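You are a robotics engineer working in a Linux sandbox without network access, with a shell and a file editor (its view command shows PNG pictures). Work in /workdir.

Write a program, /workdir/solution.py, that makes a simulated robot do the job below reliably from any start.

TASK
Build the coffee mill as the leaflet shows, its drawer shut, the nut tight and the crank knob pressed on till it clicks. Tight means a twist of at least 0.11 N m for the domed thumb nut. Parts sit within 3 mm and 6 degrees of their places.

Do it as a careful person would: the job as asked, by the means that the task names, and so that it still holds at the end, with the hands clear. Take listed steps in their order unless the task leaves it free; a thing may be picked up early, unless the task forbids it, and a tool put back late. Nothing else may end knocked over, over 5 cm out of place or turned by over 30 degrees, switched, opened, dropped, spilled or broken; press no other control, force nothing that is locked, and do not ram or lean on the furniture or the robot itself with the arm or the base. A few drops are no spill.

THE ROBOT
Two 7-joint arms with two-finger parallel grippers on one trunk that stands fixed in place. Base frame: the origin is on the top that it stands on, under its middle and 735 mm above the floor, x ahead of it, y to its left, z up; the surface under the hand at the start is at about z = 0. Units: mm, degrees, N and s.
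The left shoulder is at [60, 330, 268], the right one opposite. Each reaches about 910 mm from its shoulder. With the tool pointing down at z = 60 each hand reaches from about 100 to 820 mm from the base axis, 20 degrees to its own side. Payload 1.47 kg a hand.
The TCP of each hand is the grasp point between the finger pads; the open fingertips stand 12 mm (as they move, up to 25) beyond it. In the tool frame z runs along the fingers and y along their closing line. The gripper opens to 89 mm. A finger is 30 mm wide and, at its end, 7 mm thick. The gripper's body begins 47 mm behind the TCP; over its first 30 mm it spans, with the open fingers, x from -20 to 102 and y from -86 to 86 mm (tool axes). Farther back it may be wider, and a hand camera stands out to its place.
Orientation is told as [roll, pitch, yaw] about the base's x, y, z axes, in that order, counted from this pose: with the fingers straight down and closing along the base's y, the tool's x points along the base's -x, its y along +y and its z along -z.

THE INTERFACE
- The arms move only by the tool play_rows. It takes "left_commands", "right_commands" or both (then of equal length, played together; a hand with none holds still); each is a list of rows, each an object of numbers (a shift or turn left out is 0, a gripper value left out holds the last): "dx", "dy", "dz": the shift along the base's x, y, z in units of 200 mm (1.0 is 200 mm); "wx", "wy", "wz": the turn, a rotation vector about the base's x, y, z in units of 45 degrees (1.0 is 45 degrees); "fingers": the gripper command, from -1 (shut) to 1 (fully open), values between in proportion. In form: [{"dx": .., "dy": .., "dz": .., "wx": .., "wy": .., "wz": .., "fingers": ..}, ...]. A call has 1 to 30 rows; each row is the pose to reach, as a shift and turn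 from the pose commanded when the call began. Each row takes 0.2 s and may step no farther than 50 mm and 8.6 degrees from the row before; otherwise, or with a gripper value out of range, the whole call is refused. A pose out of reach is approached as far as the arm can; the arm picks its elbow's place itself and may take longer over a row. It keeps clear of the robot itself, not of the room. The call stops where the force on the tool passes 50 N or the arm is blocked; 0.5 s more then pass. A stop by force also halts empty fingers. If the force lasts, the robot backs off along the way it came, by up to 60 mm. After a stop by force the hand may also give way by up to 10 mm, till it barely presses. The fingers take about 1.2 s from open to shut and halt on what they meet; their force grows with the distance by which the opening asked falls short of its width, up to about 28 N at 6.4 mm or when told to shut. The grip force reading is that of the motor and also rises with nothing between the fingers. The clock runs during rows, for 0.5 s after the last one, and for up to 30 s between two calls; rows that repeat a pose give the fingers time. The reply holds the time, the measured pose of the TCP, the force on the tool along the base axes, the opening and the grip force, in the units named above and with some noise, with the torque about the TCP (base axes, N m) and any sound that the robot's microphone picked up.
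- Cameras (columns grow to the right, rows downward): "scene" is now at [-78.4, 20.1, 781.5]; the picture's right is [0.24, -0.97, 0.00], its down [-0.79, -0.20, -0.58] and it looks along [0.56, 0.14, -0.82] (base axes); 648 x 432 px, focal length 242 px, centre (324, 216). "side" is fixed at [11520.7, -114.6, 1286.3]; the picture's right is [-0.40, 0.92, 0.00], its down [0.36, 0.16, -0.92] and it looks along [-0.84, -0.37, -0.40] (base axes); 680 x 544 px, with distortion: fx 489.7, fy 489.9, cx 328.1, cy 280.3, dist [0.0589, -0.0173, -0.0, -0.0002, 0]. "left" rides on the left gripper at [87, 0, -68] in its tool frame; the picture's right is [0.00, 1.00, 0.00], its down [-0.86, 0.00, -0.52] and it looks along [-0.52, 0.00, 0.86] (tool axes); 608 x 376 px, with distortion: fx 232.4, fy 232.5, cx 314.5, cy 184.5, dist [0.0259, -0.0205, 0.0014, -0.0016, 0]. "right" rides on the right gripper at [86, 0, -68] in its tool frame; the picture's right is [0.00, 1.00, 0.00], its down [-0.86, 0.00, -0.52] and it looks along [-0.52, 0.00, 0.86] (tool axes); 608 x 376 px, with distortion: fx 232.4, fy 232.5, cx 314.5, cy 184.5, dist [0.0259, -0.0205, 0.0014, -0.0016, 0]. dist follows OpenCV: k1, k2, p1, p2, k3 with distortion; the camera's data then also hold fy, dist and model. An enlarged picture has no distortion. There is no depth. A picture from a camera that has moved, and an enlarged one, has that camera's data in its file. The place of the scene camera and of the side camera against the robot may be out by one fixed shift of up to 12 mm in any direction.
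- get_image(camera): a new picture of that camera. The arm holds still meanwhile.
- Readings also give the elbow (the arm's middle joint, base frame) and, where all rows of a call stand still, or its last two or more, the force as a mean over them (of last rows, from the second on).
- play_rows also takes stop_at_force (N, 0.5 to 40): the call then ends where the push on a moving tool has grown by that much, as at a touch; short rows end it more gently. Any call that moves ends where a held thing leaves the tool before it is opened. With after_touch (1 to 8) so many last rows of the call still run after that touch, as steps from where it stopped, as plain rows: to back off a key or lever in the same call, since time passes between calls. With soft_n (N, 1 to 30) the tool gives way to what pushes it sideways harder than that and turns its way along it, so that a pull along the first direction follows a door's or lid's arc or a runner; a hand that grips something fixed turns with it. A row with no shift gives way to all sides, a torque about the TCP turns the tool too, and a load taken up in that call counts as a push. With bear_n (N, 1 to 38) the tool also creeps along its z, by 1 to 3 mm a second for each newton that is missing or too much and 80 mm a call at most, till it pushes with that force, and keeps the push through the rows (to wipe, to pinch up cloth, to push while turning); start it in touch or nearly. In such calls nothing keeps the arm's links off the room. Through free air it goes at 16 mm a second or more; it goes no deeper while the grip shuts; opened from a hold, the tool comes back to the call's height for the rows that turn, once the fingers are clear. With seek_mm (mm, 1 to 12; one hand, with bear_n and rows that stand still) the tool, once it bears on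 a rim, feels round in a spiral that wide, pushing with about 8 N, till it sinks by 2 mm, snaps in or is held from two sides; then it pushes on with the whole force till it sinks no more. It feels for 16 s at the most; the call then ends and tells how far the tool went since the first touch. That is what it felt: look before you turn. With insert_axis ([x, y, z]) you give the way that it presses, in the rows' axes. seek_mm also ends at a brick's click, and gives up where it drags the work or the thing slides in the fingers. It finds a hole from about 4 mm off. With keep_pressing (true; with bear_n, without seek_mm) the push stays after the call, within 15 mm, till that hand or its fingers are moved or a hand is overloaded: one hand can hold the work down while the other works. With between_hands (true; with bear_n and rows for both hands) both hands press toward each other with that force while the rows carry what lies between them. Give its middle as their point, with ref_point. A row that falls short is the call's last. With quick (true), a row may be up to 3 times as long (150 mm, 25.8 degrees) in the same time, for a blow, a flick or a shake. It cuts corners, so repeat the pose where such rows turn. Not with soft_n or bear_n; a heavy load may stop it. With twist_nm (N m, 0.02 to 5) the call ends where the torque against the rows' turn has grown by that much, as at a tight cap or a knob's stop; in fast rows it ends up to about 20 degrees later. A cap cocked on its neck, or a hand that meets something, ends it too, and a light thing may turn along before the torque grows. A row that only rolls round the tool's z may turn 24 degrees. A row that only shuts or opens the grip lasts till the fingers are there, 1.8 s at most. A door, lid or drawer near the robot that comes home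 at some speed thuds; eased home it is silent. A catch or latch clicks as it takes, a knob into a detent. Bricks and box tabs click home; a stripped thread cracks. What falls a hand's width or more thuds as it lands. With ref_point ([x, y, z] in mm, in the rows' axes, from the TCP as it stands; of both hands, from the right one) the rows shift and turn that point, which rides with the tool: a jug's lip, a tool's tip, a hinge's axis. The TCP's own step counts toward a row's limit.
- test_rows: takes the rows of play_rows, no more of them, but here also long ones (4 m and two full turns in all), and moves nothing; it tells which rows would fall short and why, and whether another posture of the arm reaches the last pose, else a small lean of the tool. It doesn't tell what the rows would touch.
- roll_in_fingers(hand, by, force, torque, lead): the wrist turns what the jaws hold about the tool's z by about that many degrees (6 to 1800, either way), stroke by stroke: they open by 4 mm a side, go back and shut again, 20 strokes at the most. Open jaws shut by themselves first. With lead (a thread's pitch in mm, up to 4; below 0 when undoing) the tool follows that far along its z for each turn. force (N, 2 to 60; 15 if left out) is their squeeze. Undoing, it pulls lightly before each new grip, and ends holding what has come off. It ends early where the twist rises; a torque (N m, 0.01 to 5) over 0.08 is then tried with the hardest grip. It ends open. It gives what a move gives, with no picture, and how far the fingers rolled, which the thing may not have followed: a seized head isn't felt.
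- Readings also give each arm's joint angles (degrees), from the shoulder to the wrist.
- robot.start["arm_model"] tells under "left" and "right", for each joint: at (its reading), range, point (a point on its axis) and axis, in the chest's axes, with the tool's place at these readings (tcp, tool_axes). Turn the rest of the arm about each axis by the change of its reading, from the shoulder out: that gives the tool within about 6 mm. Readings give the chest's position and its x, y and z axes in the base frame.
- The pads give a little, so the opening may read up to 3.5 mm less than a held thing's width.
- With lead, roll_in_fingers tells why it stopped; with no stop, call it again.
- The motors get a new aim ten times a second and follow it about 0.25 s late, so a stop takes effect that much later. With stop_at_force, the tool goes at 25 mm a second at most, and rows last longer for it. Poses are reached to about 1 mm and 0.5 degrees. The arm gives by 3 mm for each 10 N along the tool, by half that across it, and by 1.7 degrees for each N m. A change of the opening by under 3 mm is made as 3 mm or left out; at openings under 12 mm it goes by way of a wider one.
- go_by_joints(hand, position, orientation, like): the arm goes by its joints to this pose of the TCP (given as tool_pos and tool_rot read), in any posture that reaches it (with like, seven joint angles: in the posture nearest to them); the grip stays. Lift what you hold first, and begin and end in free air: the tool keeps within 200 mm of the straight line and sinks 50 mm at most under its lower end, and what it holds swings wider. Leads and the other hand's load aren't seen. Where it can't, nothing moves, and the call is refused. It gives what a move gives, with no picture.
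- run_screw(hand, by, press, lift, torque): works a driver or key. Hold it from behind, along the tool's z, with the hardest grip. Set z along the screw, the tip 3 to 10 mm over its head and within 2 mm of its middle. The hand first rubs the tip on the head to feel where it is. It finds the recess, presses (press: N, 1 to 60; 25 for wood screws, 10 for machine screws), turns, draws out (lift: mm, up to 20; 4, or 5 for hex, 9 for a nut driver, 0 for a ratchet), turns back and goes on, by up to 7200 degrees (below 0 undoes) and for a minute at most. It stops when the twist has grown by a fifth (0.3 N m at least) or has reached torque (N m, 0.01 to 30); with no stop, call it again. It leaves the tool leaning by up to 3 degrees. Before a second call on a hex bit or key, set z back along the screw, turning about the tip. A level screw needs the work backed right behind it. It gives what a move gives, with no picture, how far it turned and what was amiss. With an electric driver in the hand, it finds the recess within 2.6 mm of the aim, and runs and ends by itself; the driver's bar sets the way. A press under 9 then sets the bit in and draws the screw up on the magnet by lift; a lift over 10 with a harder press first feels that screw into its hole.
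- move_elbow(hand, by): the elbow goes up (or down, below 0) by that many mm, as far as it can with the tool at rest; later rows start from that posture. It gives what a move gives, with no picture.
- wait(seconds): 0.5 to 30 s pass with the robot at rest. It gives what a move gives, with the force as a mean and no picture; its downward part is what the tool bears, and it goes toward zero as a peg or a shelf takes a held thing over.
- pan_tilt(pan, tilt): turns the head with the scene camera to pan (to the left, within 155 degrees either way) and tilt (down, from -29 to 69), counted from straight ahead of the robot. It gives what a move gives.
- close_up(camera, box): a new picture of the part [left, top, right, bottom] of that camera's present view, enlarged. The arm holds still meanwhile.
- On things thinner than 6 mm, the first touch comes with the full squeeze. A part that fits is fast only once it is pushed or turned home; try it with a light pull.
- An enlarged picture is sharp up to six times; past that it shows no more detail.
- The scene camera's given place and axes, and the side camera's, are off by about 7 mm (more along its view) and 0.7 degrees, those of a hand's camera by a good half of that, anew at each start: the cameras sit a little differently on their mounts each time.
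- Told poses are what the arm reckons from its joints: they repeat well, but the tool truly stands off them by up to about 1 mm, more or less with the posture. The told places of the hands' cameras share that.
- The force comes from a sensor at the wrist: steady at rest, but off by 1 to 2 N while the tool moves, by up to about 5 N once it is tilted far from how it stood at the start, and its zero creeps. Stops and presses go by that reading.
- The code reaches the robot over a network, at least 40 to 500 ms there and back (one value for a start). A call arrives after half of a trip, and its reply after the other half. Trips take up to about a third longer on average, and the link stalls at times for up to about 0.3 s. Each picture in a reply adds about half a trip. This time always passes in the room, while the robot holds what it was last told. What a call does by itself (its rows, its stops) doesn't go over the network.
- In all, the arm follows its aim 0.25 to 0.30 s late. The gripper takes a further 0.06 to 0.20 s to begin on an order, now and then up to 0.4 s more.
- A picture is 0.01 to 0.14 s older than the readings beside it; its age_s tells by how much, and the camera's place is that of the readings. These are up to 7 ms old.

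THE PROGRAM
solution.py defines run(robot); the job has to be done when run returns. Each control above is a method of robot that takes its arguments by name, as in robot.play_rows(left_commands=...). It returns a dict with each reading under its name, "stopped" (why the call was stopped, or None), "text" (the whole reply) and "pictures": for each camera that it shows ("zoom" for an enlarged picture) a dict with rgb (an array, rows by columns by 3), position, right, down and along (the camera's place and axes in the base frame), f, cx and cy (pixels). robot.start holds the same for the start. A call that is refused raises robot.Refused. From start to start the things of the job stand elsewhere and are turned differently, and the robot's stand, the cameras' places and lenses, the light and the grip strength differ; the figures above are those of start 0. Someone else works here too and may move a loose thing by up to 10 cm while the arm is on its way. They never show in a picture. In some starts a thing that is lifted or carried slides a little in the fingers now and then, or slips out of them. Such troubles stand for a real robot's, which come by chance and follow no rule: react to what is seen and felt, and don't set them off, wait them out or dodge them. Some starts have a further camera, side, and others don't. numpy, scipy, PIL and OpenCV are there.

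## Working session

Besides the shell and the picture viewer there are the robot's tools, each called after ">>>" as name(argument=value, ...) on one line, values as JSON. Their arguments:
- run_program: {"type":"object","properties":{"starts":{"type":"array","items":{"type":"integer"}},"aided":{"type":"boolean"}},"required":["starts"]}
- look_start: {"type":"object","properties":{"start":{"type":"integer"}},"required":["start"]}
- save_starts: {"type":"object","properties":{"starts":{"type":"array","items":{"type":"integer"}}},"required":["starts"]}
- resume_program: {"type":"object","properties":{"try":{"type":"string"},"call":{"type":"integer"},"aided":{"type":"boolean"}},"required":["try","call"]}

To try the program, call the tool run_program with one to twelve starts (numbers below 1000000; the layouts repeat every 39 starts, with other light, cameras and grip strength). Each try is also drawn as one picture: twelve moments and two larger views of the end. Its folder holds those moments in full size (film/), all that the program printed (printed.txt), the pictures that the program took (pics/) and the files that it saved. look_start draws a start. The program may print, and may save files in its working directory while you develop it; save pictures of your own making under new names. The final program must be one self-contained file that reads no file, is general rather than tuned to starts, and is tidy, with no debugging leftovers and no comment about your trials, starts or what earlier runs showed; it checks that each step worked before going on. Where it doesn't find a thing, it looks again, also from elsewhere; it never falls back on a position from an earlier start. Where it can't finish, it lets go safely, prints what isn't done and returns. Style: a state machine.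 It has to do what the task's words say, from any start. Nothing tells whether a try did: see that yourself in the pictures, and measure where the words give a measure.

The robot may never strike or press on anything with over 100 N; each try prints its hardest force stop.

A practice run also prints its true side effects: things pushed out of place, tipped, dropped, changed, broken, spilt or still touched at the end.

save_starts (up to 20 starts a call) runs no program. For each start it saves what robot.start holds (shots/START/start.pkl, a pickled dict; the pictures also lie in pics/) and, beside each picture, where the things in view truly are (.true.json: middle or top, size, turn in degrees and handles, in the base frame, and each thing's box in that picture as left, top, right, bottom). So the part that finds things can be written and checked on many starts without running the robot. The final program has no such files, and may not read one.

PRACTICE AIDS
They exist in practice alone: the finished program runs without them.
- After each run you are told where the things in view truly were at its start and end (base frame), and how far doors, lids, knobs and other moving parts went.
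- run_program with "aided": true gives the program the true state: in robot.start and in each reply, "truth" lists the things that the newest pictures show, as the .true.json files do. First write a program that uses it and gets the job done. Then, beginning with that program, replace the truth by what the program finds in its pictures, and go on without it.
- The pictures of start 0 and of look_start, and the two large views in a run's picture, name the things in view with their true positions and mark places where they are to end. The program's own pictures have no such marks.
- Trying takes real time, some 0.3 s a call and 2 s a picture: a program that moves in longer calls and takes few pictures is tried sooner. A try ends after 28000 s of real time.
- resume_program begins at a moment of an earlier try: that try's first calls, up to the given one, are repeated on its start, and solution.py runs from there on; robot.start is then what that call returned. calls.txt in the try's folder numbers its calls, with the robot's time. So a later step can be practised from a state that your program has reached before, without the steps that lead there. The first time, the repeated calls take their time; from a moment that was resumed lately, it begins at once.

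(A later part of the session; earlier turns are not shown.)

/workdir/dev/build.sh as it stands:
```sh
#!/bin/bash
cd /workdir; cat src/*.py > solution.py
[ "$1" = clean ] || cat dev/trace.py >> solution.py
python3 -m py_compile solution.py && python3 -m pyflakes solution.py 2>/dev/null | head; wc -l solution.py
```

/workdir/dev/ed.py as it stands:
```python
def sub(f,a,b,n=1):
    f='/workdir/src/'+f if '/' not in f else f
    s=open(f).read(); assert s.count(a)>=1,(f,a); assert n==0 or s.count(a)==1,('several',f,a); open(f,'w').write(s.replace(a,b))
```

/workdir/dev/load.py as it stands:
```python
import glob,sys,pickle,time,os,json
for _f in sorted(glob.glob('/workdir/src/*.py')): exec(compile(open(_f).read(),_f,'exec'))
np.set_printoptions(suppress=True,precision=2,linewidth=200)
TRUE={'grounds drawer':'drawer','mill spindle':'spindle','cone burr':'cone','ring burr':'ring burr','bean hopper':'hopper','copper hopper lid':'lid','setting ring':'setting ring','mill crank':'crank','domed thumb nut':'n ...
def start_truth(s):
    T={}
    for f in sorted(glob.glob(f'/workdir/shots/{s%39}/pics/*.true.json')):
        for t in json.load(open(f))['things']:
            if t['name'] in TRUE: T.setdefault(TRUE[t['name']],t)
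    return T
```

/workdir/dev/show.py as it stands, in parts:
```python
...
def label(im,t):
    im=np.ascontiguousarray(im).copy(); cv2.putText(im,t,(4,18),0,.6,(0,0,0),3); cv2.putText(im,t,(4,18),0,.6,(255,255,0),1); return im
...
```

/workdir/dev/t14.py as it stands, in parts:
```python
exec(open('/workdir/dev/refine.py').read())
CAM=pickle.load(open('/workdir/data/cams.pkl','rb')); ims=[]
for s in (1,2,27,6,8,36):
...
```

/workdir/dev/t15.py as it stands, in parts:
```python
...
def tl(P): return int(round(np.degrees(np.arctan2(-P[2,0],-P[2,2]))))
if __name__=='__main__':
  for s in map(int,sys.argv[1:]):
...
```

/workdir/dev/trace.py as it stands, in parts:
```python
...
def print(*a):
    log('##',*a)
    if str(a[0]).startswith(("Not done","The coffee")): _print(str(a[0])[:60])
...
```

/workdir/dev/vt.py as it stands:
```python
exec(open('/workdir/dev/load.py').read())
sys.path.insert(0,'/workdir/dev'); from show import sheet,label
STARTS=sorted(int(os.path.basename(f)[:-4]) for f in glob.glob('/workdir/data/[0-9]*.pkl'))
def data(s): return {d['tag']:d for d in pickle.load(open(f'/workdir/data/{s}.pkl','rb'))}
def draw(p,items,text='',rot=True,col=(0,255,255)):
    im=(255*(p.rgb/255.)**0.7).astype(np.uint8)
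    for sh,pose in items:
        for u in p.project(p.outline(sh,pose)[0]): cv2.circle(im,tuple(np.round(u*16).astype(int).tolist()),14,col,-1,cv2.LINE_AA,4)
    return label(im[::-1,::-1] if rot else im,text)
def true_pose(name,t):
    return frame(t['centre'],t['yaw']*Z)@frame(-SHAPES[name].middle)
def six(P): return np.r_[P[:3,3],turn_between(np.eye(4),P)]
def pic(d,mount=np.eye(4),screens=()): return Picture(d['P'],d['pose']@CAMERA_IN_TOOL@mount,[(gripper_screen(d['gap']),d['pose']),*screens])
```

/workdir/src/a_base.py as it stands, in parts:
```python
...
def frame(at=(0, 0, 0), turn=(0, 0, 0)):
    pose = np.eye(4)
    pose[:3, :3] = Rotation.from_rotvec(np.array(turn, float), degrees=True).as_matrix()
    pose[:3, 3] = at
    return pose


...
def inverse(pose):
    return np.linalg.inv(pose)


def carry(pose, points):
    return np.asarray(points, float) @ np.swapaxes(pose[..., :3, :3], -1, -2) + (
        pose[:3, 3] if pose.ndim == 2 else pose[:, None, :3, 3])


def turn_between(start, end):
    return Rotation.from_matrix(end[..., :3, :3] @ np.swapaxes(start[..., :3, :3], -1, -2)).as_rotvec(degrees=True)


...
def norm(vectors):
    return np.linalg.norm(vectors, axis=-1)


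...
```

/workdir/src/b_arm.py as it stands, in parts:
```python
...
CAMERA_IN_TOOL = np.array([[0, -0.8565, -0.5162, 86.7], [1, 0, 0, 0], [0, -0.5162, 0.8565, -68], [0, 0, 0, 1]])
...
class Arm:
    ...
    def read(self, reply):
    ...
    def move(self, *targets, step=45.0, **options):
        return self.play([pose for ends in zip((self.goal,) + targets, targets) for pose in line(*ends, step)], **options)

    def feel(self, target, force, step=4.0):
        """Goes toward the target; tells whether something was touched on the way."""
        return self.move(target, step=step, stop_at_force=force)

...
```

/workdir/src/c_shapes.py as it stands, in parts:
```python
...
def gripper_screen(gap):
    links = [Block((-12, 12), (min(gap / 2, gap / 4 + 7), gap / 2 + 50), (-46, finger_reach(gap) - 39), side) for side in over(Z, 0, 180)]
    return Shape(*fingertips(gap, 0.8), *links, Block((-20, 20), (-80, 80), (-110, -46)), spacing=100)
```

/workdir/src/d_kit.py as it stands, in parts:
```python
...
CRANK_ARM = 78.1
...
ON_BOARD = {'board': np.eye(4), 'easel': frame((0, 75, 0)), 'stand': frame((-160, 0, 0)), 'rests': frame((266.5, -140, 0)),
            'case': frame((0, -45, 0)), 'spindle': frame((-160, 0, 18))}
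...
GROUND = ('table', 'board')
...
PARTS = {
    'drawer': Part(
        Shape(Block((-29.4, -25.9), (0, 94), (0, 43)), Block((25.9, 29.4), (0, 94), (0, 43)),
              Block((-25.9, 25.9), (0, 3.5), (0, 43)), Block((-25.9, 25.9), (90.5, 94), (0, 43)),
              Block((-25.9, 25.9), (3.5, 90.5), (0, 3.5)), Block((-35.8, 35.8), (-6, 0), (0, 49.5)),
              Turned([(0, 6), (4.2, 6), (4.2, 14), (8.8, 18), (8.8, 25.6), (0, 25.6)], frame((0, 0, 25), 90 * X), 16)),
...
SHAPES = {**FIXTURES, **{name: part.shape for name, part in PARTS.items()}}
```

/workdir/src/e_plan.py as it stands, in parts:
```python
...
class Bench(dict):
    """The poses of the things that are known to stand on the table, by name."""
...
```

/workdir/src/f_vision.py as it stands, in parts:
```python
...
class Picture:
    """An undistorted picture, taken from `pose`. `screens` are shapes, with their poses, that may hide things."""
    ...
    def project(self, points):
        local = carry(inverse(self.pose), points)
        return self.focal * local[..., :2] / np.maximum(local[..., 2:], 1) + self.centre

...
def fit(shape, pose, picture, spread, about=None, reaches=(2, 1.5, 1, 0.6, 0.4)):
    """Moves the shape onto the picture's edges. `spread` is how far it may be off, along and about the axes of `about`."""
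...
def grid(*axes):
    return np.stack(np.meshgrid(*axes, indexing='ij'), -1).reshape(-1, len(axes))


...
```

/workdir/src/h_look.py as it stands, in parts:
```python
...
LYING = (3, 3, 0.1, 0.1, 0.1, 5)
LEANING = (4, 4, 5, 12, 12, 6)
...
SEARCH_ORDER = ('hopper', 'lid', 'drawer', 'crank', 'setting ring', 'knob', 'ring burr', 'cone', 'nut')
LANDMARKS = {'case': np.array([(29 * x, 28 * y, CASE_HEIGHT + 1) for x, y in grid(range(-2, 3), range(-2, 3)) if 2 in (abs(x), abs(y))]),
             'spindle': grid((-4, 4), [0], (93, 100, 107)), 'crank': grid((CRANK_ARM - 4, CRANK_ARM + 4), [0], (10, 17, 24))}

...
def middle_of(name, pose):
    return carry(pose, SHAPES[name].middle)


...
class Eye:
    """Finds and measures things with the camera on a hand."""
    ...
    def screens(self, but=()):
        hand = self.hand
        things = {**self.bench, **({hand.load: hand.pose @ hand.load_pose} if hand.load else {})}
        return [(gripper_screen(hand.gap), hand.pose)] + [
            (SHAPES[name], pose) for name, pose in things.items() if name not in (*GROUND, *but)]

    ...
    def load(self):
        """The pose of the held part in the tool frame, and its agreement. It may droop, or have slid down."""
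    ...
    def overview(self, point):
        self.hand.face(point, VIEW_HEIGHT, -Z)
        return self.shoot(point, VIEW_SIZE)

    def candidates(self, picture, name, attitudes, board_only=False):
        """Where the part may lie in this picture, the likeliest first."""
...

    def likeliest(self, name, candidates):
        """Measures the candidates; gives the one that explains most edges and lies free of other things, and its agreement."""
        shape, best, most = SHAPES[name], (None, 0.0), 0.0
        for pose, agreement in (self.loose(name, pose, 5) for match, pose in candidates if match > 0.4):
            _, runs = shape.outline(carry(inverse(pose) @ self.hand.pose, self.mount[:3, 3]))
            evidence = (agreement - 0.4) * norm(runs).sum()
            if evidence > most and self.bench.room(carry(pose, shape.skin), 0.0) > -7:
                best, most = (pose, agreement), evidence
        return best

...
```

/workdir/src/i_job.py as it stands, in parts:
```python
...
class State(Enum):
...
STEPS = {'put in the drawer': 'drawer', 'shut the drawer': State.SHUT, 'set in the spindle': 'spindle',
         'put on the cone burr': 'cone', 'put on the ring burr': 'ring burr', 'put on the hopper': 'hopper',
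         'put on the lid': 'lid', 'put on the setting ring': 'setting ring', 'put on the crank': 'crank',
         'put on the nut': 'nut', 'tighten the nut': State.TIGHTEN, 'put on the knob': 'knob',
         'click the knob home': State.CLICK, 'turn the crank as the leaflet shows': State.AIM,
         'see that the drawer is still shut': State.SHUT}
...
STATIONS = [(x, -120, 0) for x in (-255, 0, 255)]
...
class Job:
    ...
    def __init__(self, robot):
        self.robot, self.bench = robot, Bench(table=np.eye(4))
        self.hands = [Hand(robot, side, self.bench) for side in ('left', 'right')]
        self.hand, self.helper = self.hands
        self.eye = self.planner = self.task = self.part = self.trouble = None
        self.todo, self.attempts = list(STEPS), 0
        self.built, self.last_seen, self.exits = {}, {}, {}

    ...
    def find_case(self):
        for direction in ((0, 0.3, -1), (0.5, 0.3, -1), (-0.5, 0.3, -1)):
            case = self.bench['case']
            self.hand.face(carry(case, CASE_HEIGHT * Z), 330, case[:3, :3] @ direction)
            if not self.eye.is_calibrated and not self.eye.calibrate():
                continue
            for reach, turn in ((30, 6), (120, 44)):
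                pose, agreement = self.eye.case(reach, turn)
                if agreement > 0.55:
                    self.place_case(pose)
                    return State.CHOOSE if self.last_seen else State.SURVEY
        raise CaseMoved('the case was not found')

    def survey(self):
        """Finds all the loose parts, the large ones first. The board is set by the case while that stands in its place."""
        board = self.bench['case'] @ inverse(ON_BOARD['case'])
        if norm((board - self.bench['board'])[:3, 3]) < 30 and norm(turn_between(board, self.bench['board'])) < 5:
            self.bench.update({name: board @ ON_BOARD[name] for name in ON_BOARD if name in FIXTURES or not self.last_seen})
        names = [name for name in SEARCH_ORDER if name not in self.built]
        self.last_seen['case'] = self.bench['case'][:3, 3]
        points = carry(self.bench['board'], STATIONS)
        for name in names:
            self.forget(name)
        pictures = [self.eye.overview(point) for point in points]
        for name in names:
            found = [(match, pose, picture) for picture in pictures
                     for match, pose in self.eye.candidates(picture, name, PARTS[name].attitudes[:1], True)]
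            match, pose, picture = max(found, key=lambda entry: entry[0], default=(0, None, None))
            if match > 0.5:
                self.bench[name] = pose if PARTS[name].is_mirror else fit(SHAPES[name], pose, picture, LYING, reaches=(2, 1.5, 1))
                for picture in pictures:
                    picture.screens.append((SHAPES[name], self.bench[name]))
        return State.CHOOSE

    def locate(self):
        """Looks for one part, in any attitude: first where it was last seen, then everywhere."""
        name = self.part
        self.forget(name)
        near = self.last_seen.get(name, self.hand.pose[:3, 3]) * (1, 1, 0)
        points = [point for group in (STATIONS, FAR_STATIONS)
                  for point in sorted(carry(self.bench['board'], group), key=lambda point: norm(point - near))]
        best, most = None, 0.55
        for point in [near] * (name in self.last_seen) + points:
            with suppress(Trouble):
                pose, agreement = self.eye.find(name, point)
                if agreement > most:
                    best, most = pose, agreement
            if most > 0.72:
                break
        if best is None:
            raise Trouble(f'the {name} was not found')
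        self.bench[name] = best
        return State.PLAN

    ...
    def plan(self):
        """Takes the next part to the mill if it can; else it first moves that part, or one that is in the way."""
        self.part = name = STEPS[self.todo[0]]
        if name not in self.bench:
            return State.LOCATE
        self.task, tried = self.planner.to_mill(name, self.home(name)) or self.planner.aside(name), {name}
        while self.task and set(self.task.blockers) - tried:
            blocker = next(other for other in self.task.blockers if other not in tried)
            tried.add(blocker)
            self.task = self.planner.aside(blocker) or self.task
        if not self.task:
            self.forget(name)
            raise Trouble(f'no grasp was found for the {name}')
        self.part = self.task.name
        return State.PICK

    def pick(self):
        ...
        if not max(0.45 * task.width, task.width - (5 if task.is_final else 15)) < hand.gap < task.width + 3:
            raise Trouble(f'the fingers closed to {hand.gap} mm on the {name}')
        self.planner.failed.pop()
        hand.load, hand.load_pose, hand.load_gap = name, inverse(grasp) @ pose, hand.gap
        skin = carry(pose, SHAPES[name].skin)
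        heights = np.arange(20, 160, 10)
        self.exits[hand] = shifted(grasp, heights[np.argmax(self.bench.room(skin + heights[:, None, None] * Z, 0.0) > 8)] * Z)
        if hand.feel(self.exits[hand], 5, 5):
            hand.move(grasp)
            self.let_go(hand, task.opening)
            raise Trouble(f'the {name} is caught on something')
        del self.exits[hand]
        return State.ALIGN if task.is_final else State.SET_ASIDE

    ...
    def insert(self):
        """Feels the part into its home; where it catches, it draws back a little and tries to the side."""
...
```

```bash
cd /workdir; cat dev/trace.py; cat dev/re_.py dev/ck.py dev/v.py
```

```text
# dev only: logging, overlays and checkpoints round the real program
import pickle,time,os,sys,traceback,glob
np.set_printoptions(suppress=True,precision=2,linewidth=250)
_T0=time.time(); _LOG=open('log.txt','w',1); _N=[0,0,0.0]; _TRUTH={}; _print=print
_TN={'grounds drawer':'drawer','mill spindle':'spindle','cone burr':'cone','ring burr':'ring burr','bean hopper':'hopper','copper hopper lid':'lid','setting ring':'setting ring','mill crank':'crank','domed thumb nut':'nut','wooden crank knob':'knob','coffee mill leaflet':'easel','inlaid mill case':'case','coffee mill board':'board'}
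def log(*a): _LOG.write(' '.join(map(str,a))+'\n')
def print(*a):
    log('##',*a)
    if str(a[0]).startswith(("Not done","The coffee")): _print(str(a[0])[:60])
def _r(v,n=1): return '['+' '.join(('%.'+str(n)+'f')%x for x in np.ravel(v))+']'
def _p(P): return _r(P[:3,3])+' y%.1f t%.1f'%(heading(P[:3,0]),from_vertical(P[:3,2]))
class _Spy:
    def __init__(s,robot,start): s.r,s.Refused,s.start=robot,robot.Refused,start
    def __getattr__(s,name):
        def f(**kw):
            try: r=getattr(s.r,name)(**kw)
            except s.Refused as e: log('   REFUSED',name,e); raise
            finally: _N[0]+=1
            if 'pictures' in r and name in('close_up','get_image'):
                _TRUTH.clear(); _TRUTH.update({_TN.get(t['name'],t['name']):t for t in r.get('truth') or []})
            if name in('play_rows','go_by_joints','roll_in_fingers') or name=='wait' and ('heard' in r['text'] or r['stopped']):
                h=kw.get('hand') or ('right' if 'right_commands' in kw else 'left'); _N[2]=r['time']
                extra=[l for l in r['text'].split('\n') if l and not l.startswith(('time','left_','right_','chest','head pan','stopped')) and 'joints allow' not in l and 'stops so far' not in l]
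                st=r['stopped']; st='' if not st else 'TOUCH' if 'as much as was asked' in st else st
                log('    %d %s %s%s%s t%.0f'%(_N[0],h[0],name[:4],len(kw.get(h+'_commands',[])) or '','f' if 'stop_at_force' in kw else '',r['time']),_r(r[h+'_tool_pos']),_r(r[h+'_tool_rot'],0),'F',_r(r[h+'_force']),'g',r[h+'_finger_gap'],st,*extra)
            return r
        return f
_last={}
def _draw(pic,items,tag):
    im=(255*(pic.rgb/255.)**0.7).astype(np.uint8)
    for sh,pose in items:
        for u in pic.project(pic.outline(sh,pose)[0]): cv2.circle(im,tuple(np.round(u*16).astype(int).tolist()),14,(0,255,255),-1,cv2.LINE_AA,4)
    im=np.ascontiguousarray(im[::-1,::-1,::-1])
    cv2.putText(im,tag,(4,18),0,.6,(0,0,0),3); cv2.putText(im,tag,(4,18),0,.6,(0,255,255),1)
    os.makedirs('v',exist_ok=True); cv2.imwrite('v/%03d.jpg'%_N[1],im)
_shoot=Eye.shoot
def _shoot2(self,*a,**k):
    p=_shoot(self,*a,**k); _N[1]+=1; _last['pic']=p; h=self.hand
    _last['ctx']=dict(rgb=p.rgb.astype(np.uint8),f=p.focal,cx=p.centre[0]+.5,cy=p.centre[1]+.5,tool=h.pose,gap=h.gap,mount=self.mount,bench=dict(self.bench),load=h.load,load_pose=h.load_pose,load_gap=h.load_gap,truth=dict(_TRUTH),side=h.side)
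    os.makedirs('k',exist_ok=True); pickle.dump(_last['ctx'],open('k/%03d.pkl'%_N[1],'wb')); return p
Eye.shoot=_shoot2
def _watch(method,name_of,shape_of=None):
    f=getattr(Eye,method)
    def g(self,*a,**k):
        t=time.process_time(); before=self.hand.load_pose; out=f(self,*a,**k); pose,agr=out[:2]; name=name_of(self,a)
        world=self.hand.pose@pose if method=='load' else pose; o=''
        if method=='load': d=pose@inverse(before); o='moved %s %s'%(_r(carry(d,(0,0,20))-(0,0,20)),_r(turn_between(np.eye(4),d)))
        if name in _TRUTH: T=_TRUTH[name]; o+=' | err %s true y%s t%s'%(_r(middle_of(name,world)-T['centre']),T['yaw'],T['tilt'])
        log('  P%d %s %s %.2f'%(_N[1],method,name,agr),_p(world),o,'%.1fs'%(time.process_time()-t))
        _draw(_last['pic'],[(shape_of or SHAPES[name],world)],'%d %s %s %.2f'%(_N[1],method,name,agr))
        pickle.dump(dict(_last['ctx'],method=method,name=name,args=a,out=out),open('k/%03d.pkl'%_N[1],'wb')); return out
    setattr(Eye,method,g)
_watch('case',lambda s,a:'case',CASE_TOP); _watch('spindle',lambda s,a:'spindle'); _watch('crank',lambda s,a:'crank')
_watch('load',lambda s,a:s.hand.load); _watch('seated',lambda s,a:a[0]); _watch('loose',lambda s,a:a[0])
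_cand=Eye.candidates
def _cand2(self,picture,name,*a):
    out=_cand(self,picture,name,*a)
    if len(a)==1: log('  P%d candidates'%_N[1],name,*['%.2f %s t%.0f'%(m,_r(middle_of(name,p),0),from_vertical(p[:3,2])) for m,p in out[:4]],'true',_TRUTH.get(name,{}).get('centre'),_TRUTH.get(name,{}).get('tilt')); _draw(picture,[(SHAPES[name],p) for m,p in out[:4]],'%d candidates %s'%(_N[1],name))
    return out
Eye.candidates=_cand2
def _state(st):
    f=getattr(Job,st.name.lower())
    def g(self):
        os.makedirs('c',exist_ok=True)
        class P(pickle.Pickler):
            def persistent_id(s,o): return 'robot' if o is self.robot else None
        try:
            snap=dict(state=st.name,bench=dict(self.bench),built=self.built,last_seen=self.last_seen,todo=self.todo,part=self.part,task=self.task and vars(self.task),side=self.hand.side,mount=self.eye and self.eye.is_calibrated and self.eye.mount,hands={h.side:{k:v for k,v in vars(h).items() if k in('goal','load','load_pose','load_gap')} for h in self.hands},exits={h.side:p for h,p in self.exits.items()},pics=_N[1])
            pickle.dump(snap,open('c/%04d_%s.pkl'%(_N[0],st.name),'wb'))
        except Exception as e: log('no checkpoint',e)
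        log('%s %s call %d t%.0f real %.0f cpu %.0f'%(st.name,self.part,_N[0],_N[2],time.time()-_T0,time.process_time()))
        out=f(self)
        if st is State.PLAN and out is State.PICK:
            t=self.task; G=self.bench[t.name]@t.grasp; Q=t.place@t.grasp
            log('  plan',t.name,'final' if t.is_final else 'aside','tilt %.0f>%.0f'%tuple(np.degrees(np.arctan2(-P[2,0],-P[2,2])) for P in(G,Q)),'lift',t.lift,'w',t.width,t.opening,t.blockers,'at',_r(G[:3,3],0),'to',_r(Q[:3,3],0))
        if st is State.SURVEY: log('  survey',*['%s %s'%(n,_r(middle_of(n,self.bench[n])[:2],0)) for n in PARTS if n in self.bench])
        return out
    setattr(Job,st.name.lower(),g)
for _s in State: _state(_s)
def run(robot):
    start=dict(robot.start); s=int(os.getcwd().split('start')[-1]); state=State.FIND_BOARD; ck=None
    if 'arm_model' not in start or os.path.exists('/workdir/dev/resume.txt') and start['time']>0:
        ck=open('/workdir/dev/resume.txt').read().strip(); d=pickle.load(open(f'/workdir/shots/{s%39}/start.pkl','rb'))
        first=os.path.join(os.path.dirname(os.path.dirname(ck)),'start.pkl')
        d=pickle.load(open(first,'rb')); start={**d,**robot.wait(seconds=0.5),'pictures':d['pictures']}; _N[0]=int(os.path.basename(ck)[:4])+1
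    pickle.dump(start,open('start.pkl','wb'))
    job=Job(_Spy(robot,start))
    if ck:
        c=pickle.load(open(ck,'rb')); state=State[c['state']]; job.bench.update(c['bench']); job.built.update(c['built']); job.last_seen=c['last_seen']; job.todo=c['todo']; job.part=c['part']
        job.task=c['task'] and Plan(**c['task']); H={h.side:h for h in job.hands}; job.hand,job.helper=sorted(job.hands,key=lambda h:h.side!=c['side'])
        for k,v in c['hands'].items(): vars(H[k]).update(v)
        job.exits={H[k]:v for k,v in c['exits'].items()}; job.eye=Eye(job.hand); job.planner=Planner(job.hand,job.built)
        if c['mount'] is not False and c['mount'] is not None: job.eye.mount=c['mount']; job.eye.is_calibrated=True
    if os.path.exists('/workdir/dev/until.txt'):
        n=int(open('/workdir/dev/until.txt').read()); del job.todo[max(0,n-len(STEPS)+len(job.todo)):]
    try: job.run(state)
    except Exception: log(traceback.format_exc()); _print(traceback.format_exc()[-600:])
    log('END t%.0f real %.0f cpu %.0f'%(_N[2],time.time()-_T0,time.process_time()))
exec(open('/workdir/dev/vt.py').read())
class _H: pass
def eye_of(d):
    h=_H(); h.pose,h.gap,h.load,h.load_pose,h.load_gap,h.side=d['tool'],d['gap'],d['load'],d['load_pose'],d['load_gap'],d['side']; h.bench=Bench(d['bench'])
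    e=Eye.__new__(Eye); e.hand,e.bench,e.mount=h,h.bench,d['mount']
    def shoot(point,size,but=()): e.pic=Picture(d,h.pose@e.mount,e.screens(but)); return e.pic
    e.shoot=shoot; return e
def recs(pat,method,name=None):
    for f in sorted(glob.glob('/workdir/runs/%s/k/*.pkl'%pat)):
        d=pickle.load(open(f,'rb'))
        if d.get('method')==method and (name is None or d['name'] in name.split(',')): d['id']=f.split('/')[-3].replace('start','')+':'+f[-7:-4]; yield d
def r1(v,n=1): return '['+' '.join(('%.'+str(n)+'f')%x for x in np.ravel(v))+']'
def err(d,world):
    T=d['truth'].get(d['name'])
    return '' if not T else '%s tilt %.1f/%s yaw %.1f/%s'%(r1(middle_of(d['name'],world)-T['centre']),from_vertical(world[:3,2]),T['tilt'],heading(world[:3,0]),T['yaw'])
exec(open('/workdir/dev/t15.py').read().split("if __name__")[0])
import glob
def job_at(path):
    path=glob.glob('/workdir/runs/'+path+'*')[0]; c=pickle.load(open(path,'rb')); R=Fake.__new__(Fake)
    R.start=pickle.load(open(os.path.dirname(os.path.dirname(path))+'/start.pkl','rb')); R.state={k:v for k,v in R.start.items() if k!='pictures'}; R.rows=0; R.state['stopped']=None
    R.ch={k:Chain(R.start['arm_model'][k],np.array(R.start['chest position'])) for k in('left','right')}
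    job=Job(R); job.bench.update(c['bench']); job.built.update(c['built']); job.last_seen=c['last_seen']; job.todo=c['todo']; job.part=c['part']
    job.task=c['task'] and Plan(**c['task']); H={h.side:h for h in job.hands}; job.hand,job.helper=sorted(job.hands,key=lambda h:h.side!=c['side'])
    for k,v in c['hands'].items(): vars(H[k]).update(v); R.put(k,H[k].goal); H[k].read(R.state)
    job.eye=Eye(job.hand); job.planner=Planner(job.hand,job.built); return job
import sys,cv2,glob,numpy as np
run=sys.argv[1]; d=glob.glob('/workdir/runs/%s'%run.replace('_','_start'))[0]; cols=int(sys.argv[2]); sc=float(sys.argv[3])
ims=[cv2.resize(cv2.imread('%s/v/%03d.jpg'%(d,int(n))),(int(608*sc),int(378*sc)),interpolation=cv2.INTER_AREA) for n in sys.argv[4:]]
while len(ims)%cols: ims.append(ims[0]*0)
cv2.imwrite('/tmp/a.png',np.vstack([np.hstack(ims[i:i+cols]) for i in range(0,len(ims),cols)]))
```

```bash
cd /workdir; grep -h '^END' runs/034*/log.txt; grep -v '^    \|^  P' runs/034_start2/log.txt | head -60 | cut -c1-200
```

```text
END t1042 real 1803 cpu 210
END t1202 real 2048 cpu 313
END t1318 real 2113 cpu 282
END t951 real 1432 cpu 424
FIND_BOARD None call 0 t0 real 0 cpu 1
FIND_CASE None call 6 t9 real 13 cpu 3
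SURVEY None call 12 t18 real 24 cpu 5
  survey drawer [408 -336] spindle [386 -160] cone [218 -194] ring burr [288 -240] hopper [696 -175] lid [871 -179] setting ring [597 -401] crank [903 -352] nut [678 -330] knob [634 -297]
CHOOSE None call 21 t34 real 101 cpu 35
PLAN None call 21 t34 real 101 cpu 35
  plan setting ring aside tilt -0>-0 lift 0.0 w 34 54 [] at [597 -401 36] to [406 -240 36]
PICK setting ring call 21 t34 real 108 cpu 39
## PICK: the fingers closed to 0.0 mm on the setting ring
RECOVER setting ring call 29 t80 real 149 cpu 40
CHOOSE setting ring call 31 t82 real 152 cpu 40
PLAN setting ring call 31 t82 real 152 cpu 40
  plan drawer final tilt -0>-0 lift 69 w 59 79 [] at [394 -336 53] to [546 -305 65]
PICK drawer call 31 t82 real 153 cpu 41
ALIGN drawer call 40 t99 real 173 cpu 42
INSERT drawer call 50 t115 real 198 cpu 45
CHECK drawer call 55 t125 real 208 cpu 45
## Done: put in the drawer
CHOOSE drawer call 61 t131 real 218 cpu 47
SHUT drawer call 61 t131 real 218 cpu 47
SHUT drawer call 75 t159 real 245 cpu 49
## Done: shut the drawer
CHOOSE drawer call 81 t162 real 253 cpu 50
PLAN drawer call 81 t162 real 253 cpu 50
  plan spindle final tilt -0>-0 lift 0.0 w 10 30 [] at [386 -160 121] to [546 -203 181]
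PICK spindle call 81 t162 real 288 cpu 73
ALIGN spindle call 91 t206 real 323 cpu 74
INSERT spindle call 99 t216 real 341 cpu 77
CHECK spindle call 104 t226 real 354 cpu 77
## Done: set in the spindle
CHOOSE spindle call 111 t231 real 363 cpu 79
PLAN spindle call 111 t231 real 363 cpu 79
  plan cone final tilt -40>-40 lift 20 w 21.5 41.5 [] at [210 -183 43] to [546 -218 144]
PICK cone call 111 t231 real 384 cpu 98
ALIGN cone call 122 t273 real 415 cpu 99
   REFUSED go_by_joints it found no way there; nothing moved
INSERT cone call 132 t290 real 442 cpu 103
CHECK cone call 138 t307 real 465 cpu 103
## Done: put on the cone burr
CHOOSE cone call 145 t314 real 478 cpu 105
PLAN cone call 145 t314 real 478 cpu 105
  plan ring burr final tilt -40>-40 lift 14 w 40 60 [] at [283 -228 48] to [536 -198 140]
PICK ring burr call 145 t314 real 506 cpu 126
ALIGN ring burr call 156 t356 real 540 cpu 127
INSERT ring burr call 162 t366 real 555 cpu 130
CHECK ring burr call 182 t398 real 601 cpu 130
## Done: put on the ring burr
CHOOSE ring burr call 189 t403 real 613 cpu 132
PLAN ring burr call 189 t403 real 613 cpu 132
  plan hopper final tilt -20>-20 lift 0.0 w 5.5 25.5 [] at [718 -215 67] to [563 -247 165]
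PICK hopper call 189 t403 real 618 cpu 135
ALIGN hopper call 199 t428 real 641 cpu 136
INSERT hopper call 206 t440 real 661 cpu 139
CHECK hopper call 211 t452 real 679 cpu 139
## Done: put on the hopper
CHOOSE hopper call 217 t456 real 689 cpu 141
PLAN hopper call 217 t456 real 689 cpu 141
  plan lid final tilt -30>-30 lift 0.0 w 26.2 46.2 [] at [866 -181 51] to [542 -202 187]
PICK lid call 217 t456 real 691 cpu 143
ALIGN lid call 226 t479 real 712 cpu 144
```

```bash
cd /workdir; cat > /tmp/e.py <<'EOF'
import sys; sys.path.insert(0,'/workdir/dev')
from ed import sub
sub('i_job.py',"""            hand.move(grasp)
            self.let_go""","""            hand.feel(grasp, 5)
            self.let_go""")
sub('h_look.py',"""'spindle': grid((-4, 4), [0], (93, 100, 107)), 'crank': grid((CRANK_ARM - 4, CRANK_ARM + 4), [0], (10, 17, 24))}""",
"""'spindle': grid((-4, 4), (-4, 4), (93, 100, 107)), 'crank': grid((-4, 4), (-4, 4), (10, 17, 24)) + CRANK_ARM * X}""")
s=open('/workdir/src/i_job.py').read()
a=s.index("    def survey(self):"); b=s.index("    def locate(self):")
s=s[:a]+'''    def survey(self):
        """Finds the loose parts. The board is set by the case while that stands in its place."""
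        board = self.bench['case'] @ inverse(ON_BOARD['case'])
        if norm((board - self.bench['board'])[:3, 3]) < 30 and norm(turn_between(board, self.bench['board'])) < 5:
            self.bench.update({name: board @ on_board for name, on_board in ON_BOARD.items()})
        self.eye.survey([self.eye.overview(point) for point in carry(self.bench['board'], STATIONS)])
        self.is_surveyed = True
        return State.CHOOSE

'''+s[b:]
open('/workdir/src/i_job.py','w').write(s)
sub('i_job.py',"return State.CHOOSE if self.last_seen else State.SURVEY","return State.CHOOSE if self.is_surveyed else State.SURVEY")
sub('i_job.py',"self.todo, self.attempts = list(STEPS), 0","self.todo, self.attempts, self.is_surveyed = list(STEPS), 0, False")
sub('i_job.py',"""        near = self.last_seen.get(name, self.hand.pose[:3, 3]) * (1, 1, 0)
""","""        near = self.last_seen.pop(name, self.bench['case'][:3, 3]) * (1, 1, 0)
""")
sub('i_job.py',"for point in [near] * (name in self.last_seen) + points:","for point in [near] + points:")
sub('i_job.py',"""        self.part = name = STEPS[self.todo[0]]
        if name not in self.bench:
            return State.LOCATE
""","""        name = STEPS[self.todo[0]]
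        for self.part in (name, *self.last_seen):
            if self.part not in self.bench:
                return State.LOCATE
""")
sub('h_look.py','''    def likeliest(self''','''    def survey(self, pictures):
        """Enters the parts that the pictures show: first the plain ones, then those that lean or are partly covered."""
        for attitudes, least in ((1, 0.75), (3, 0.6)):
            for name in SEARCH_ORDER:
                if name not in self.bench:
                    self.enter(name, pictures, PARTS[name].attitudes[:attitudes], least)

    def enter(self, name, pictures, attitudes, least):
        part = PARTS[name]
        found = [(match, pose, picture) for picture in pictures for match, pose in self.candidates(picture, name, attitudes, True)]
        for match, pose, picture in sorted(found, key=lambda entry: -entry[0])[:4]:
            if not part.is_mirror:
                pose = fit(part.shape, pose, picture, LYING if len(attitudes) == 1 else LEANING, reaches=(3, 2, 1.5, 1))
            agreement = picture.agreement(part.shape, pose) + 0.3 * part.is_mirror
            LOG(name, match, agreement, pose)
            if min(match + 0.1, agreement) > least:
                self.bench[name] = pose
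                for view in pictures:
                    view.screens.append((part.shape, pose))
                return

    def likeliest(self''')
EOF
python3 /tmp/e.py; cat dev/vt.py; ls data; ls runs/034_start3/k | head -5
```

```text
exec(open('/workdir/dev/load.py').read())
sys.path.insert(0,'/workdir/dev'); from show import sheet,label
STARTS=sorted(int(os.path.basename(f)[:-4]) for f in glob.glob('/workdir/data/[0-9]*.pkl'))
def data(s): return {d['tag']:d for d in pickle.load(open(f'/workdir/data/{s}.pkl','rb'))}
def draw(p,items,text='',rot=True,col=(0,255,255)):
    im=(255*(p.rgb/255.)**0.7).astype(np.uint8)
    for sh,pose in items:
        for u in p.project(p.outline(sh,pose)[0]): cv2.circle(im,tuple(np.round(u*16).astype(int).tolist()),14,col,-1,cv2.LINE_AA,4)
    return label(im[::-1,::-1] if rot else im,text)
def true_pose(name,t):
    return frame(t['centre'],t['yaw']*Z)@frame(-SHAPES[name].middle)
def six(P): return np.r_[P[:3,3],turn_between(np.eye(4),P)]
def pic(d,mount=np.eye(4),screens=()): return Picture(d['P'],d['pose']@CAMERA_IN_TOOL@mount,[(gripper_screen(d['gap']),d['pose']),*screens])
1.pkl
10.pkl
12.pkl
19.pkl
2.pkl
21.pkl
23.pkl
24.pkl
25.pkl
27.pkl
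3.pkl
30.pkl
36.pkl
37.pkl
6.pkl
8.pkl
cal.pkl
cams.pkl
f1.pkl
f19.pkl
f2.pkl
f27.pkl
f30.pkl
f36.pkl
f6.pkl
f8.pkl
fing.pkl
001.pkl
002.pkl
003.pkl
004.pkl
005.pkl
```

```bash
cd /workdir; dev/build.sh; cat > dev/surv.py <<'EOF'
exec(open('/workdir/dev/re_.py').read())
CAM=pickle.load(open('/workdir/data/cams.pkl','rb'))
def setup(s):
    e=Eye.__new__(Eye)
    if '_' in s:
        ds=[pickle.load(open(f,'rb')) for f in sorted(glob.glob('/workdir/runs/%s/k/*.pkl'%s.replace('_','_start')))[:9]]
        ds=[d for d in ds[1:] if 'method' not in d][:3]; b=Bench(ds[0]['bench']); e.bench=b; T=start_truth(int(s.split('_')[1])%39)
        return e,b,[Picture(d,d['tool']@d['mount'],[(gripper_screen(d['gap']),d['tool'])]+[(SHAPES[n],p) for n,p in b.items() if n not in GROUND]) for d in ds],T
    s=int(s); D=data(s); T=start_truth(s); board=frame(T['board']['centre'][:2]+[9],T['board']['yaw']*Z); b=Bench(table=np.eye(4))
    for k,v in ON_BOARD.items(): b[k]=board@v
    e.bench=b
    pics=[Picture(D[k]['P'],D[k]['pose']@CAM[s],[(gripper_screen(D[k]['gap']),D[k]['pose']@CAM[s]@inverse(CAMERA_IN_TOOL))]+[(SHAPES[n],p) for n,p in b.items() if n not in GROUND]) for k in sorted(D) if k.startswith('survey')]
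    return e,b,pics,T
if __name__=='__main__':
  for s in sys.argv[1:]:
    try: e,b,pics,T=setup(s)
    except KeyError as ex: print(s,'no',ex); continue
    o=[]; t=time.time()
    def LOG(name,m,a,p):
        er=norm((middle_of(name,p)-T[name]['centre'])[:2]) if name in T else -1
        o.append('%s %.2f/%.2f%s'%(name[:4],m,a,' x%d'%er if er>8 or er<0 else ''))
    e.survey(pics)
    bad=['%s:%s'%(n,'MISS' if n not in b else 'BAD') for n in SEARCH_ORDER if n not in b or n in T and norm((middle_of(n,b[n])-T[n]['centre'])[:2])>8]
    print(s,*o,'=>',*bad,'%.0fs'%(time.time()-t),sep=' | ',flush=True)
EOF
(python3 dev/surv.py 1 2 6 8 19 27 30 36 > /tmp/s1.txt 2>&1 &) ; timeout 560 python3 dev/surv.py 033_0 033_1 034_2 034_3 034_5 034_9; cat /tmp/s1.txt
```

```text
1964 solution.py
033_0 | hopp 0.98/0.97 | lid 0.93/0.97 | draw 0.83/0.84 | cran 0.95/0.97 | sett 0.98/1.00 | knob 0.87/0.97 | ring 0.67/0.84 | cone 0.75/0.99 | nut 0.80/0.70 | nut 0.80/0.96 | => | 29s
033_1 | hopp 0.97/1.00 | lid 0.95/0.99 | draw 0.82/0.71 | draw 0.73/0.59 x19 | draw 0.41/0.48 x21 | draw 0.39/0.82 | cran 0.84/0.92 | sett 0.99/1.00 | knob 0.81/0.79 | ring 0.68/0.71 | ring 0.24/0.34 x334 | ring 0.24/0.28 x328 | ring 0.24/0.52 x235 | cone 0.74/0.96 | nut 0.59/0.46 x178 | nut 0.53/0.79 x286 | nut 0.52/0.65 | nut 0.51/0.64 x274 | draw 0.82/0.71 | ring 0.68/0.82 | nut 0.52/0.65 | => | 53s
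034_2 | hopp 0.89/1.00 | lid 0.90/0.97 | draw 0.83/0.88 | cran 0.73/0.87 | sett 0.99/1.00 | knob 0.84/0.98 | ring 0.72/0.71 | ring 0.49/1.00 | ring 0.26/0.36 x359 | ring 0.24/0.26 x402 | cone 0.78/0.85 | nut 0.72/0.72 | nut 0.69/0.73 | nut 0.47/1.02 x385 | nut 0.44/0.74 x115 | ring 0.80/0.75 | nut 0.72/0.72 | => | 34s
034_3 | hopp 0.99/1.00 | lid 0.93/0.96 | draw 0.91/0.85 | cran 0.82/0.86 | sett 0.64/0.47 x125 | sett 0.60/0.71 x137 | sett 0.59/0.93 | sett 0.49/0.60 x124 | knob 0.82/0.99 | ring 0.82/0.94 | cone 0.80/0.94 | nut 0.70/0.99 | sett 0.69/0.65 x587 | => | setting ring:BAD | 33s
034_5 | hopp 0.98/0.99 | lid 0.94/0.97 | draw 0.92/0.76 | cran 0.87/0.98 | sett 0.96/0.99 | knob 0.66/0.81 | ring 0.74/0.88 | cone 0.79/0.95 | nut 0.79/0.97 | => | 28s
034_9 | hopp 0.94/0.98 | lid 0.94/0.99 | draw 0.86/0.73 | draw 0.83/0.68 | draw 0.73/0.62 x21 | draw 0.62/0.55 x27 | cran 0.87/0.97 | sett 0.99/1.00 | knob 0.75/0.97 | ring 0.66/0.73 | ring 0.59/0.67 | ring 0.24/0.28 x369 | ring 0.22/0.28 x366 | cone 0.80/0.97 | nut 0.82/0.71 | nut 0.80/1.28 | draw 0.86/0.83 | ring 0.69/0.72 | => | 49s
1 | hopp 0.96/0.94 | lid 0.95/0.99 | draw 0.81/0.74 | draw 0.65/0.59 x16 | draw 0.28/0.30 x13 | draw 0.23/0.25 x386 | cran 0.85/0.96 | sett 0.94/1.00 | knob 0.75/0.82 | ring 0.71/0.87 | cone 0.75/0.92 | nut 0.68/0.82 | draw 0.81/0.74 | => | 44s
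2 | hopp 0.99/0.97 | lid 0.87/0.97 | draw 0.89/0.79 | cran 0.68/0.87 | sett 0.71/1.00 | knob 0.85/0.97 | ring 0.73/0.84 | cone 0.83/0.95 | nut 0.76/0.57 x528 | nut 0.75/0.78 | => | 26s
6 | hopp 0.99/0.98 | lid 0.93/0.98 | draw 0.84/0.70 | draw 0.77/0.75 | draw 0.68/0.49 x22 | draw 0.64/0.54 x20 | cran 0.87/0.97 | sett 0.95/1.00 | knob 0.63/0.87 | knob 0.56/0.84 | knob 0.56/0.49 x260 | knob 0.54/0.54 x241 | ring 0.84/0.89 | cone 0.72/0.94 | nut 0.80/0.93 | draw 0.84/0.69 | knob 0.63/0.87 | => | 47s
8 | hopp 0.97/0.93 | lid 0.92/1.00 | draw 0.87/0.75 | draw 0.83/0.81 | cran 0.86/0.96 | sett 0.99/1.00 | knob 0.83/0.83 | ring 0.72/0.89 | cone 0.76/0.96 | nut 0.77/1.01 | => | 29s
19 | hopp 0.93/0.96 | lid 0.93/0.98 | draw 0.77/0.80 | cran 0.74/0.95 | sett 0.95/0.96 | knob 0.83/0.92 | ring 0.61/0.80 | ring 0.26/0.29 x240 | ring 0.24/0.27 x540 | ring 0.23/0.32 x564 | cone 0.77/0.95 | nut 0.83/0.90 | ring 0.61/0.82 | => | 29s
27 | hopp 0.98/0.97 | lid 0.81/0.98 | draw 0.83/0.79 | cran 0.49/0.43 x371 | cran 0.48/0.37 x137 | cran 0.48/0.49 x393 | cran 0.47/0.39 x262 | sett 0.98/1.00 | knob 0.77/0.95 | ring 0.80/0.90 | cone 0.74/0.98 | nut 0.77/0.47 x130 | nut 0.72/0.76 | cran 0.54/0.47 x166 | cran 0.53/0.52 x93 | cran 0.52/0.55 x373 | cran 0.52/0.53 x349 | => | crank:MISS | 35s
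```

```bash
cd /workdir; cat > /tmp/e.py <<'EOF'
import sys; sys.path.insert(0,'/workdir/dev')
from ed import sub
s=open('/workdir/src/h_look.py').read()
a=s.index("    def survey(self, pictures):"); b=s.index("    def likeliest(self")
s=s[:a]+'''    def survey(self, pictures):
        """Enters the parts that the pictures show: first the plain ones, then the faint or partly covered ones."""
        for least, name in itertools.product((0.56, 0.34), SEARCH_ORDER):
            if name not in self.bench:
                score, pose = self.best_in(pictures, name)
                LOG(name, score, pose)
                if score > least:
                    self.bench[name] = pose
                    for picture in pictures:
                        picture.screens.append((SHAPES[name], pose))

    def best_in(self, pictures, name):
        """The score and the pose of the best match for a part that lies as usual."""
        part, scored = PARTS[name], [(0.0, None)]
        found = [(match, pose, picture) for picture in pictures for match, pose in self.candidates(picture, name, part.attitudes[:1], True)]
        for match, pose, picture in sorted(found, key=lambda entry: -entry[0])[:4]:
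            pose = pose if part.is_mirror else fit(part.shape, pose, picture, LYING, reaches=(2, 1.5, 1))
            scored.append((match * (picture.agreement(part.shape, pose) + 0.3 * part.is_mirror), pose))
        return max(scored, key=lambda entry: entry[0])

'''+s[b:]
open('/workdir/src/h_look.py','w').write(s)
sub('/workdir/dev/surv.py',"def LOG(name,m,a,p):\n        er=norm((middle_of(name,p)-T[name]['centre'])[:2]) if name in T else -1","def LOG(name,m,p):\n        er=norm((middle_of(name,p)-T[name]['centre'])[:2]) if name in T and p is not None else -1")
sub('/workdir/dev/surv.py',"'%s %.2f/%.2f%s'%(name[:4],m,a,","'%s %.2f%s'%(name[:4],m,")
EOF
python3 /tmp/e.py; dev/build.sh; (python3 dev/surv.py 1 2 6 8 19 27 30 36 > /tmp/s1.txt 2>&1 &) ; timeout 560 python3 dev/surv.py 033_0 033_1 034_2 034_3 034_5 034_9; sleep 60; cat /tmp/s1.txt
```

```text
1963 solution.py
033_0 | hopp 0.94 | lid 0.91 | draw 0.70 | cran 0.92 | sett 0.98 | knob 0.85 | ring 0.57 | cone 0.75 | nut 0.76 | => | 29s
033_1 | hopp 0.97 | lid 0.95 | draw 0.59 | cran 0.77 | sett 0.99 | knob 0.64 | ring 0.48 | cone 0.71 | nut 0.38 x137 | ring 0.48 | nut 0.38 x137 | => | nut:BAD | 34s
034_2 | hopp 0.89 | lid 0.87 | draw 0.73 | cran 0.63 | sett 0.99 | knob 0.82 | ring 0.51 | cone 0.66 | nut 0.52 | ring 0.51 | nut 0.52 | => | 34s
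034_3 | hopp 0.99 | lid 0.89 | draw 0.77 | cran 0.71 | sett 0.55 | knob 0.82 | ring 0.77 | cone 0.75 | nut 0.69 | sett 0.55 | => | 31s
034_5 | hopp 0.98 | lid 0.91 | draw 0.70 | cran 0.86 | sett 0.95 | knob 0.54 | ring 0.65 | cone 0.74 | nut 0.77 | knob 0.54 | => | 33s
034_9 | hopp 0.92 | lid 0.92 | draw 0.63 | cran 0.84 | sett 0.99 | knob 0.73 | ring 0.48 | cone 0.77 | nut 1.02 | ring 0.48 | => | 30s
1 | hopp 0.90 | lid 0.94 | draw 0.60 | cran 0.81 | sett 0.94 | knob 0.62 | ring 0.62 | cone 0.69 | nut 0.56 | nut 0.56 | => | 28s
2 | hopp 0.96 | lid 0.84 | draw 0.70 | cran 0.59 | sett 0.71 | knob 0.83 | ring 0.62 | cone 0.79 | nut 0.59 | => | 27s
6 | hopp 0.97 | lid 0.91 | draw 0.59 | cran 0.85 | sett 0.95 | knob 0.55 | ring 0.74 | cone 0.68 | nut 0.74 | knob 0.55 | => | 32s
8 | hopp 0.90 | lid 0.92 | draw 0.67 | cran 0.83 | sett 0.99 | knob 0.68 | ring 0.64 | cone 0.73 | nut 0.78 | => | 29s
19 | hopp 0.90 | lid 0.92 | draw 0.62 | cran 0.70 | sett 0.92 | knob 0.77 | ring 0.49 | cone 0.74 | nut 0.74 | ring 0.49 | => | 29s
27 | hopp 0.95 | lid 0.80 | draw 0.66 | cran 0.23 x393 | sett 0.98 | knob 0.74 | ring 0.72 | cone 0.73 | nut 0.55 | cran 0.23 x393 | nut 0.55 | => | crank:MISS | 31s
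30 | hopp 0.98 | lid 0.87 | draw 0.69 | cran 0.77 | sett 0.99 | knob 0.71 | ring 0.62 | cone 0.84 | nut 0.76 | => | 26s
36 | hopp 0.97 | lid 0.84 | draw 0.72 | cran 0.71 | sett 0.99 | knob 0.79 | ring 0.55 | cone 0.75 | nut 0.56 x341 | ring 0.44 | => | nut:BAD | 26s
```

```bash
cd /workdir; cat > /tmp/n.py <<'EOF'
exec(open('/workdir/dev/surv.py').read().split("if __name__")[0])
LOG=lambda *a:None
ims=[]
for s in ('36','033_1','2'):
    e,b,pics,T=setup(s); e.survey(pics)
    b.pop('nut',None)
    for p in pics: p.screens=[x for x in p.screens if x[0] is not SHAPES['nut']]
    found=sorted([(m,p,pic) for pic in pics for m,p in e.candidates(pic,'nut',PARTS['nut'].attitudes[:1],True)],key=lambda x:-x[0])[:5]
    for m,p,pic in found:
        u=pic.project(middle_of('nut',p)).astype(int); im=(255*(pic.rgb/255.)**0.7).astype(np.uint8); im=cv2.copyMakeBorder(im,40,40,40,40,0)[u[1]:u[1]+80,u[0]:u[0]+80]
        er=norm((middle_of('nut',p)-T['nut']['centre'])[:2])
        ims.append(label(cv2.resize(im,(240,240),interpolation=cv2.INTER_CUBIC),'%s %.2f %.2f e%d'%(s,m,pic.agreement(SHAPES['nut'],p),er)))
cv2.imwrite('/tmp/a.png',np.vstack([np.hstack(ims[i:i+5]) for i in range(0,15,5)])[...,::-1])
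EOF
python3 /tmp/n.py; grep -h "loose nut" runs/03[34]*/log.txt | cut -c1-120
```

```text
  P77 loose nut 0.94 [657.1 289.3 9.0] y0.0 t0.0  | err [0.1 -0.7 0.0] true y46.0 t0 0.0s
  P66 loose nut 0.83 [340.3 362.7 9.0] y0.0 t0.0  | err [0.3 1.7 0.0] true y-2.0 t0 0.0s
  P64 loose nut 0.85 [672.3 -327.8 9.0] y0.0 t0.0  | err [0.3 -0.8 0.0] true y-170.0 t0 0.0s
  P96 loose nut 0.91 [795.5 -191.0 9.0] y0.0 t0.0  | err [-0.5 -1.0 0.0] true y98.0 t0 0.0s
  P81 loose nut 0.84 [639.8 -212.6 9.0] y0.0 t0.0  | err [0.8 -0.6 0.0] true y100.0 t0 0.0s
  P6 loose nut 0.95 [555.2 -320.3 9.0] y0.0 t0.0  | err [-0.8 -0.3 0.0] true y174.0 t0 0.0s
  P8 loose nut 0.94 [705.3 -327.4 9.0] y0.0 t0.0  | err [0.3 0.6 0.0] true y169.0 t0 0.0s
  P9 loose nut 0.46 [882.4 -384.8 9.0] y0.0 t0.0  | err [177.4 -56.8 0.0] true y169.0 t0 0.0s
  P10 loose nut 0.53 [476.7 -328.1 9.0] y0.0 t0.0  | err [-228.3 -0.1 0.0] true y169.0 t0 0.0s
  P12 loose nut 0.95 [704.3 -328.4 9.0] y0.0 t0.0  | err [-0.7 -0.4 0.0] true y169.0 t0 0.0s
```

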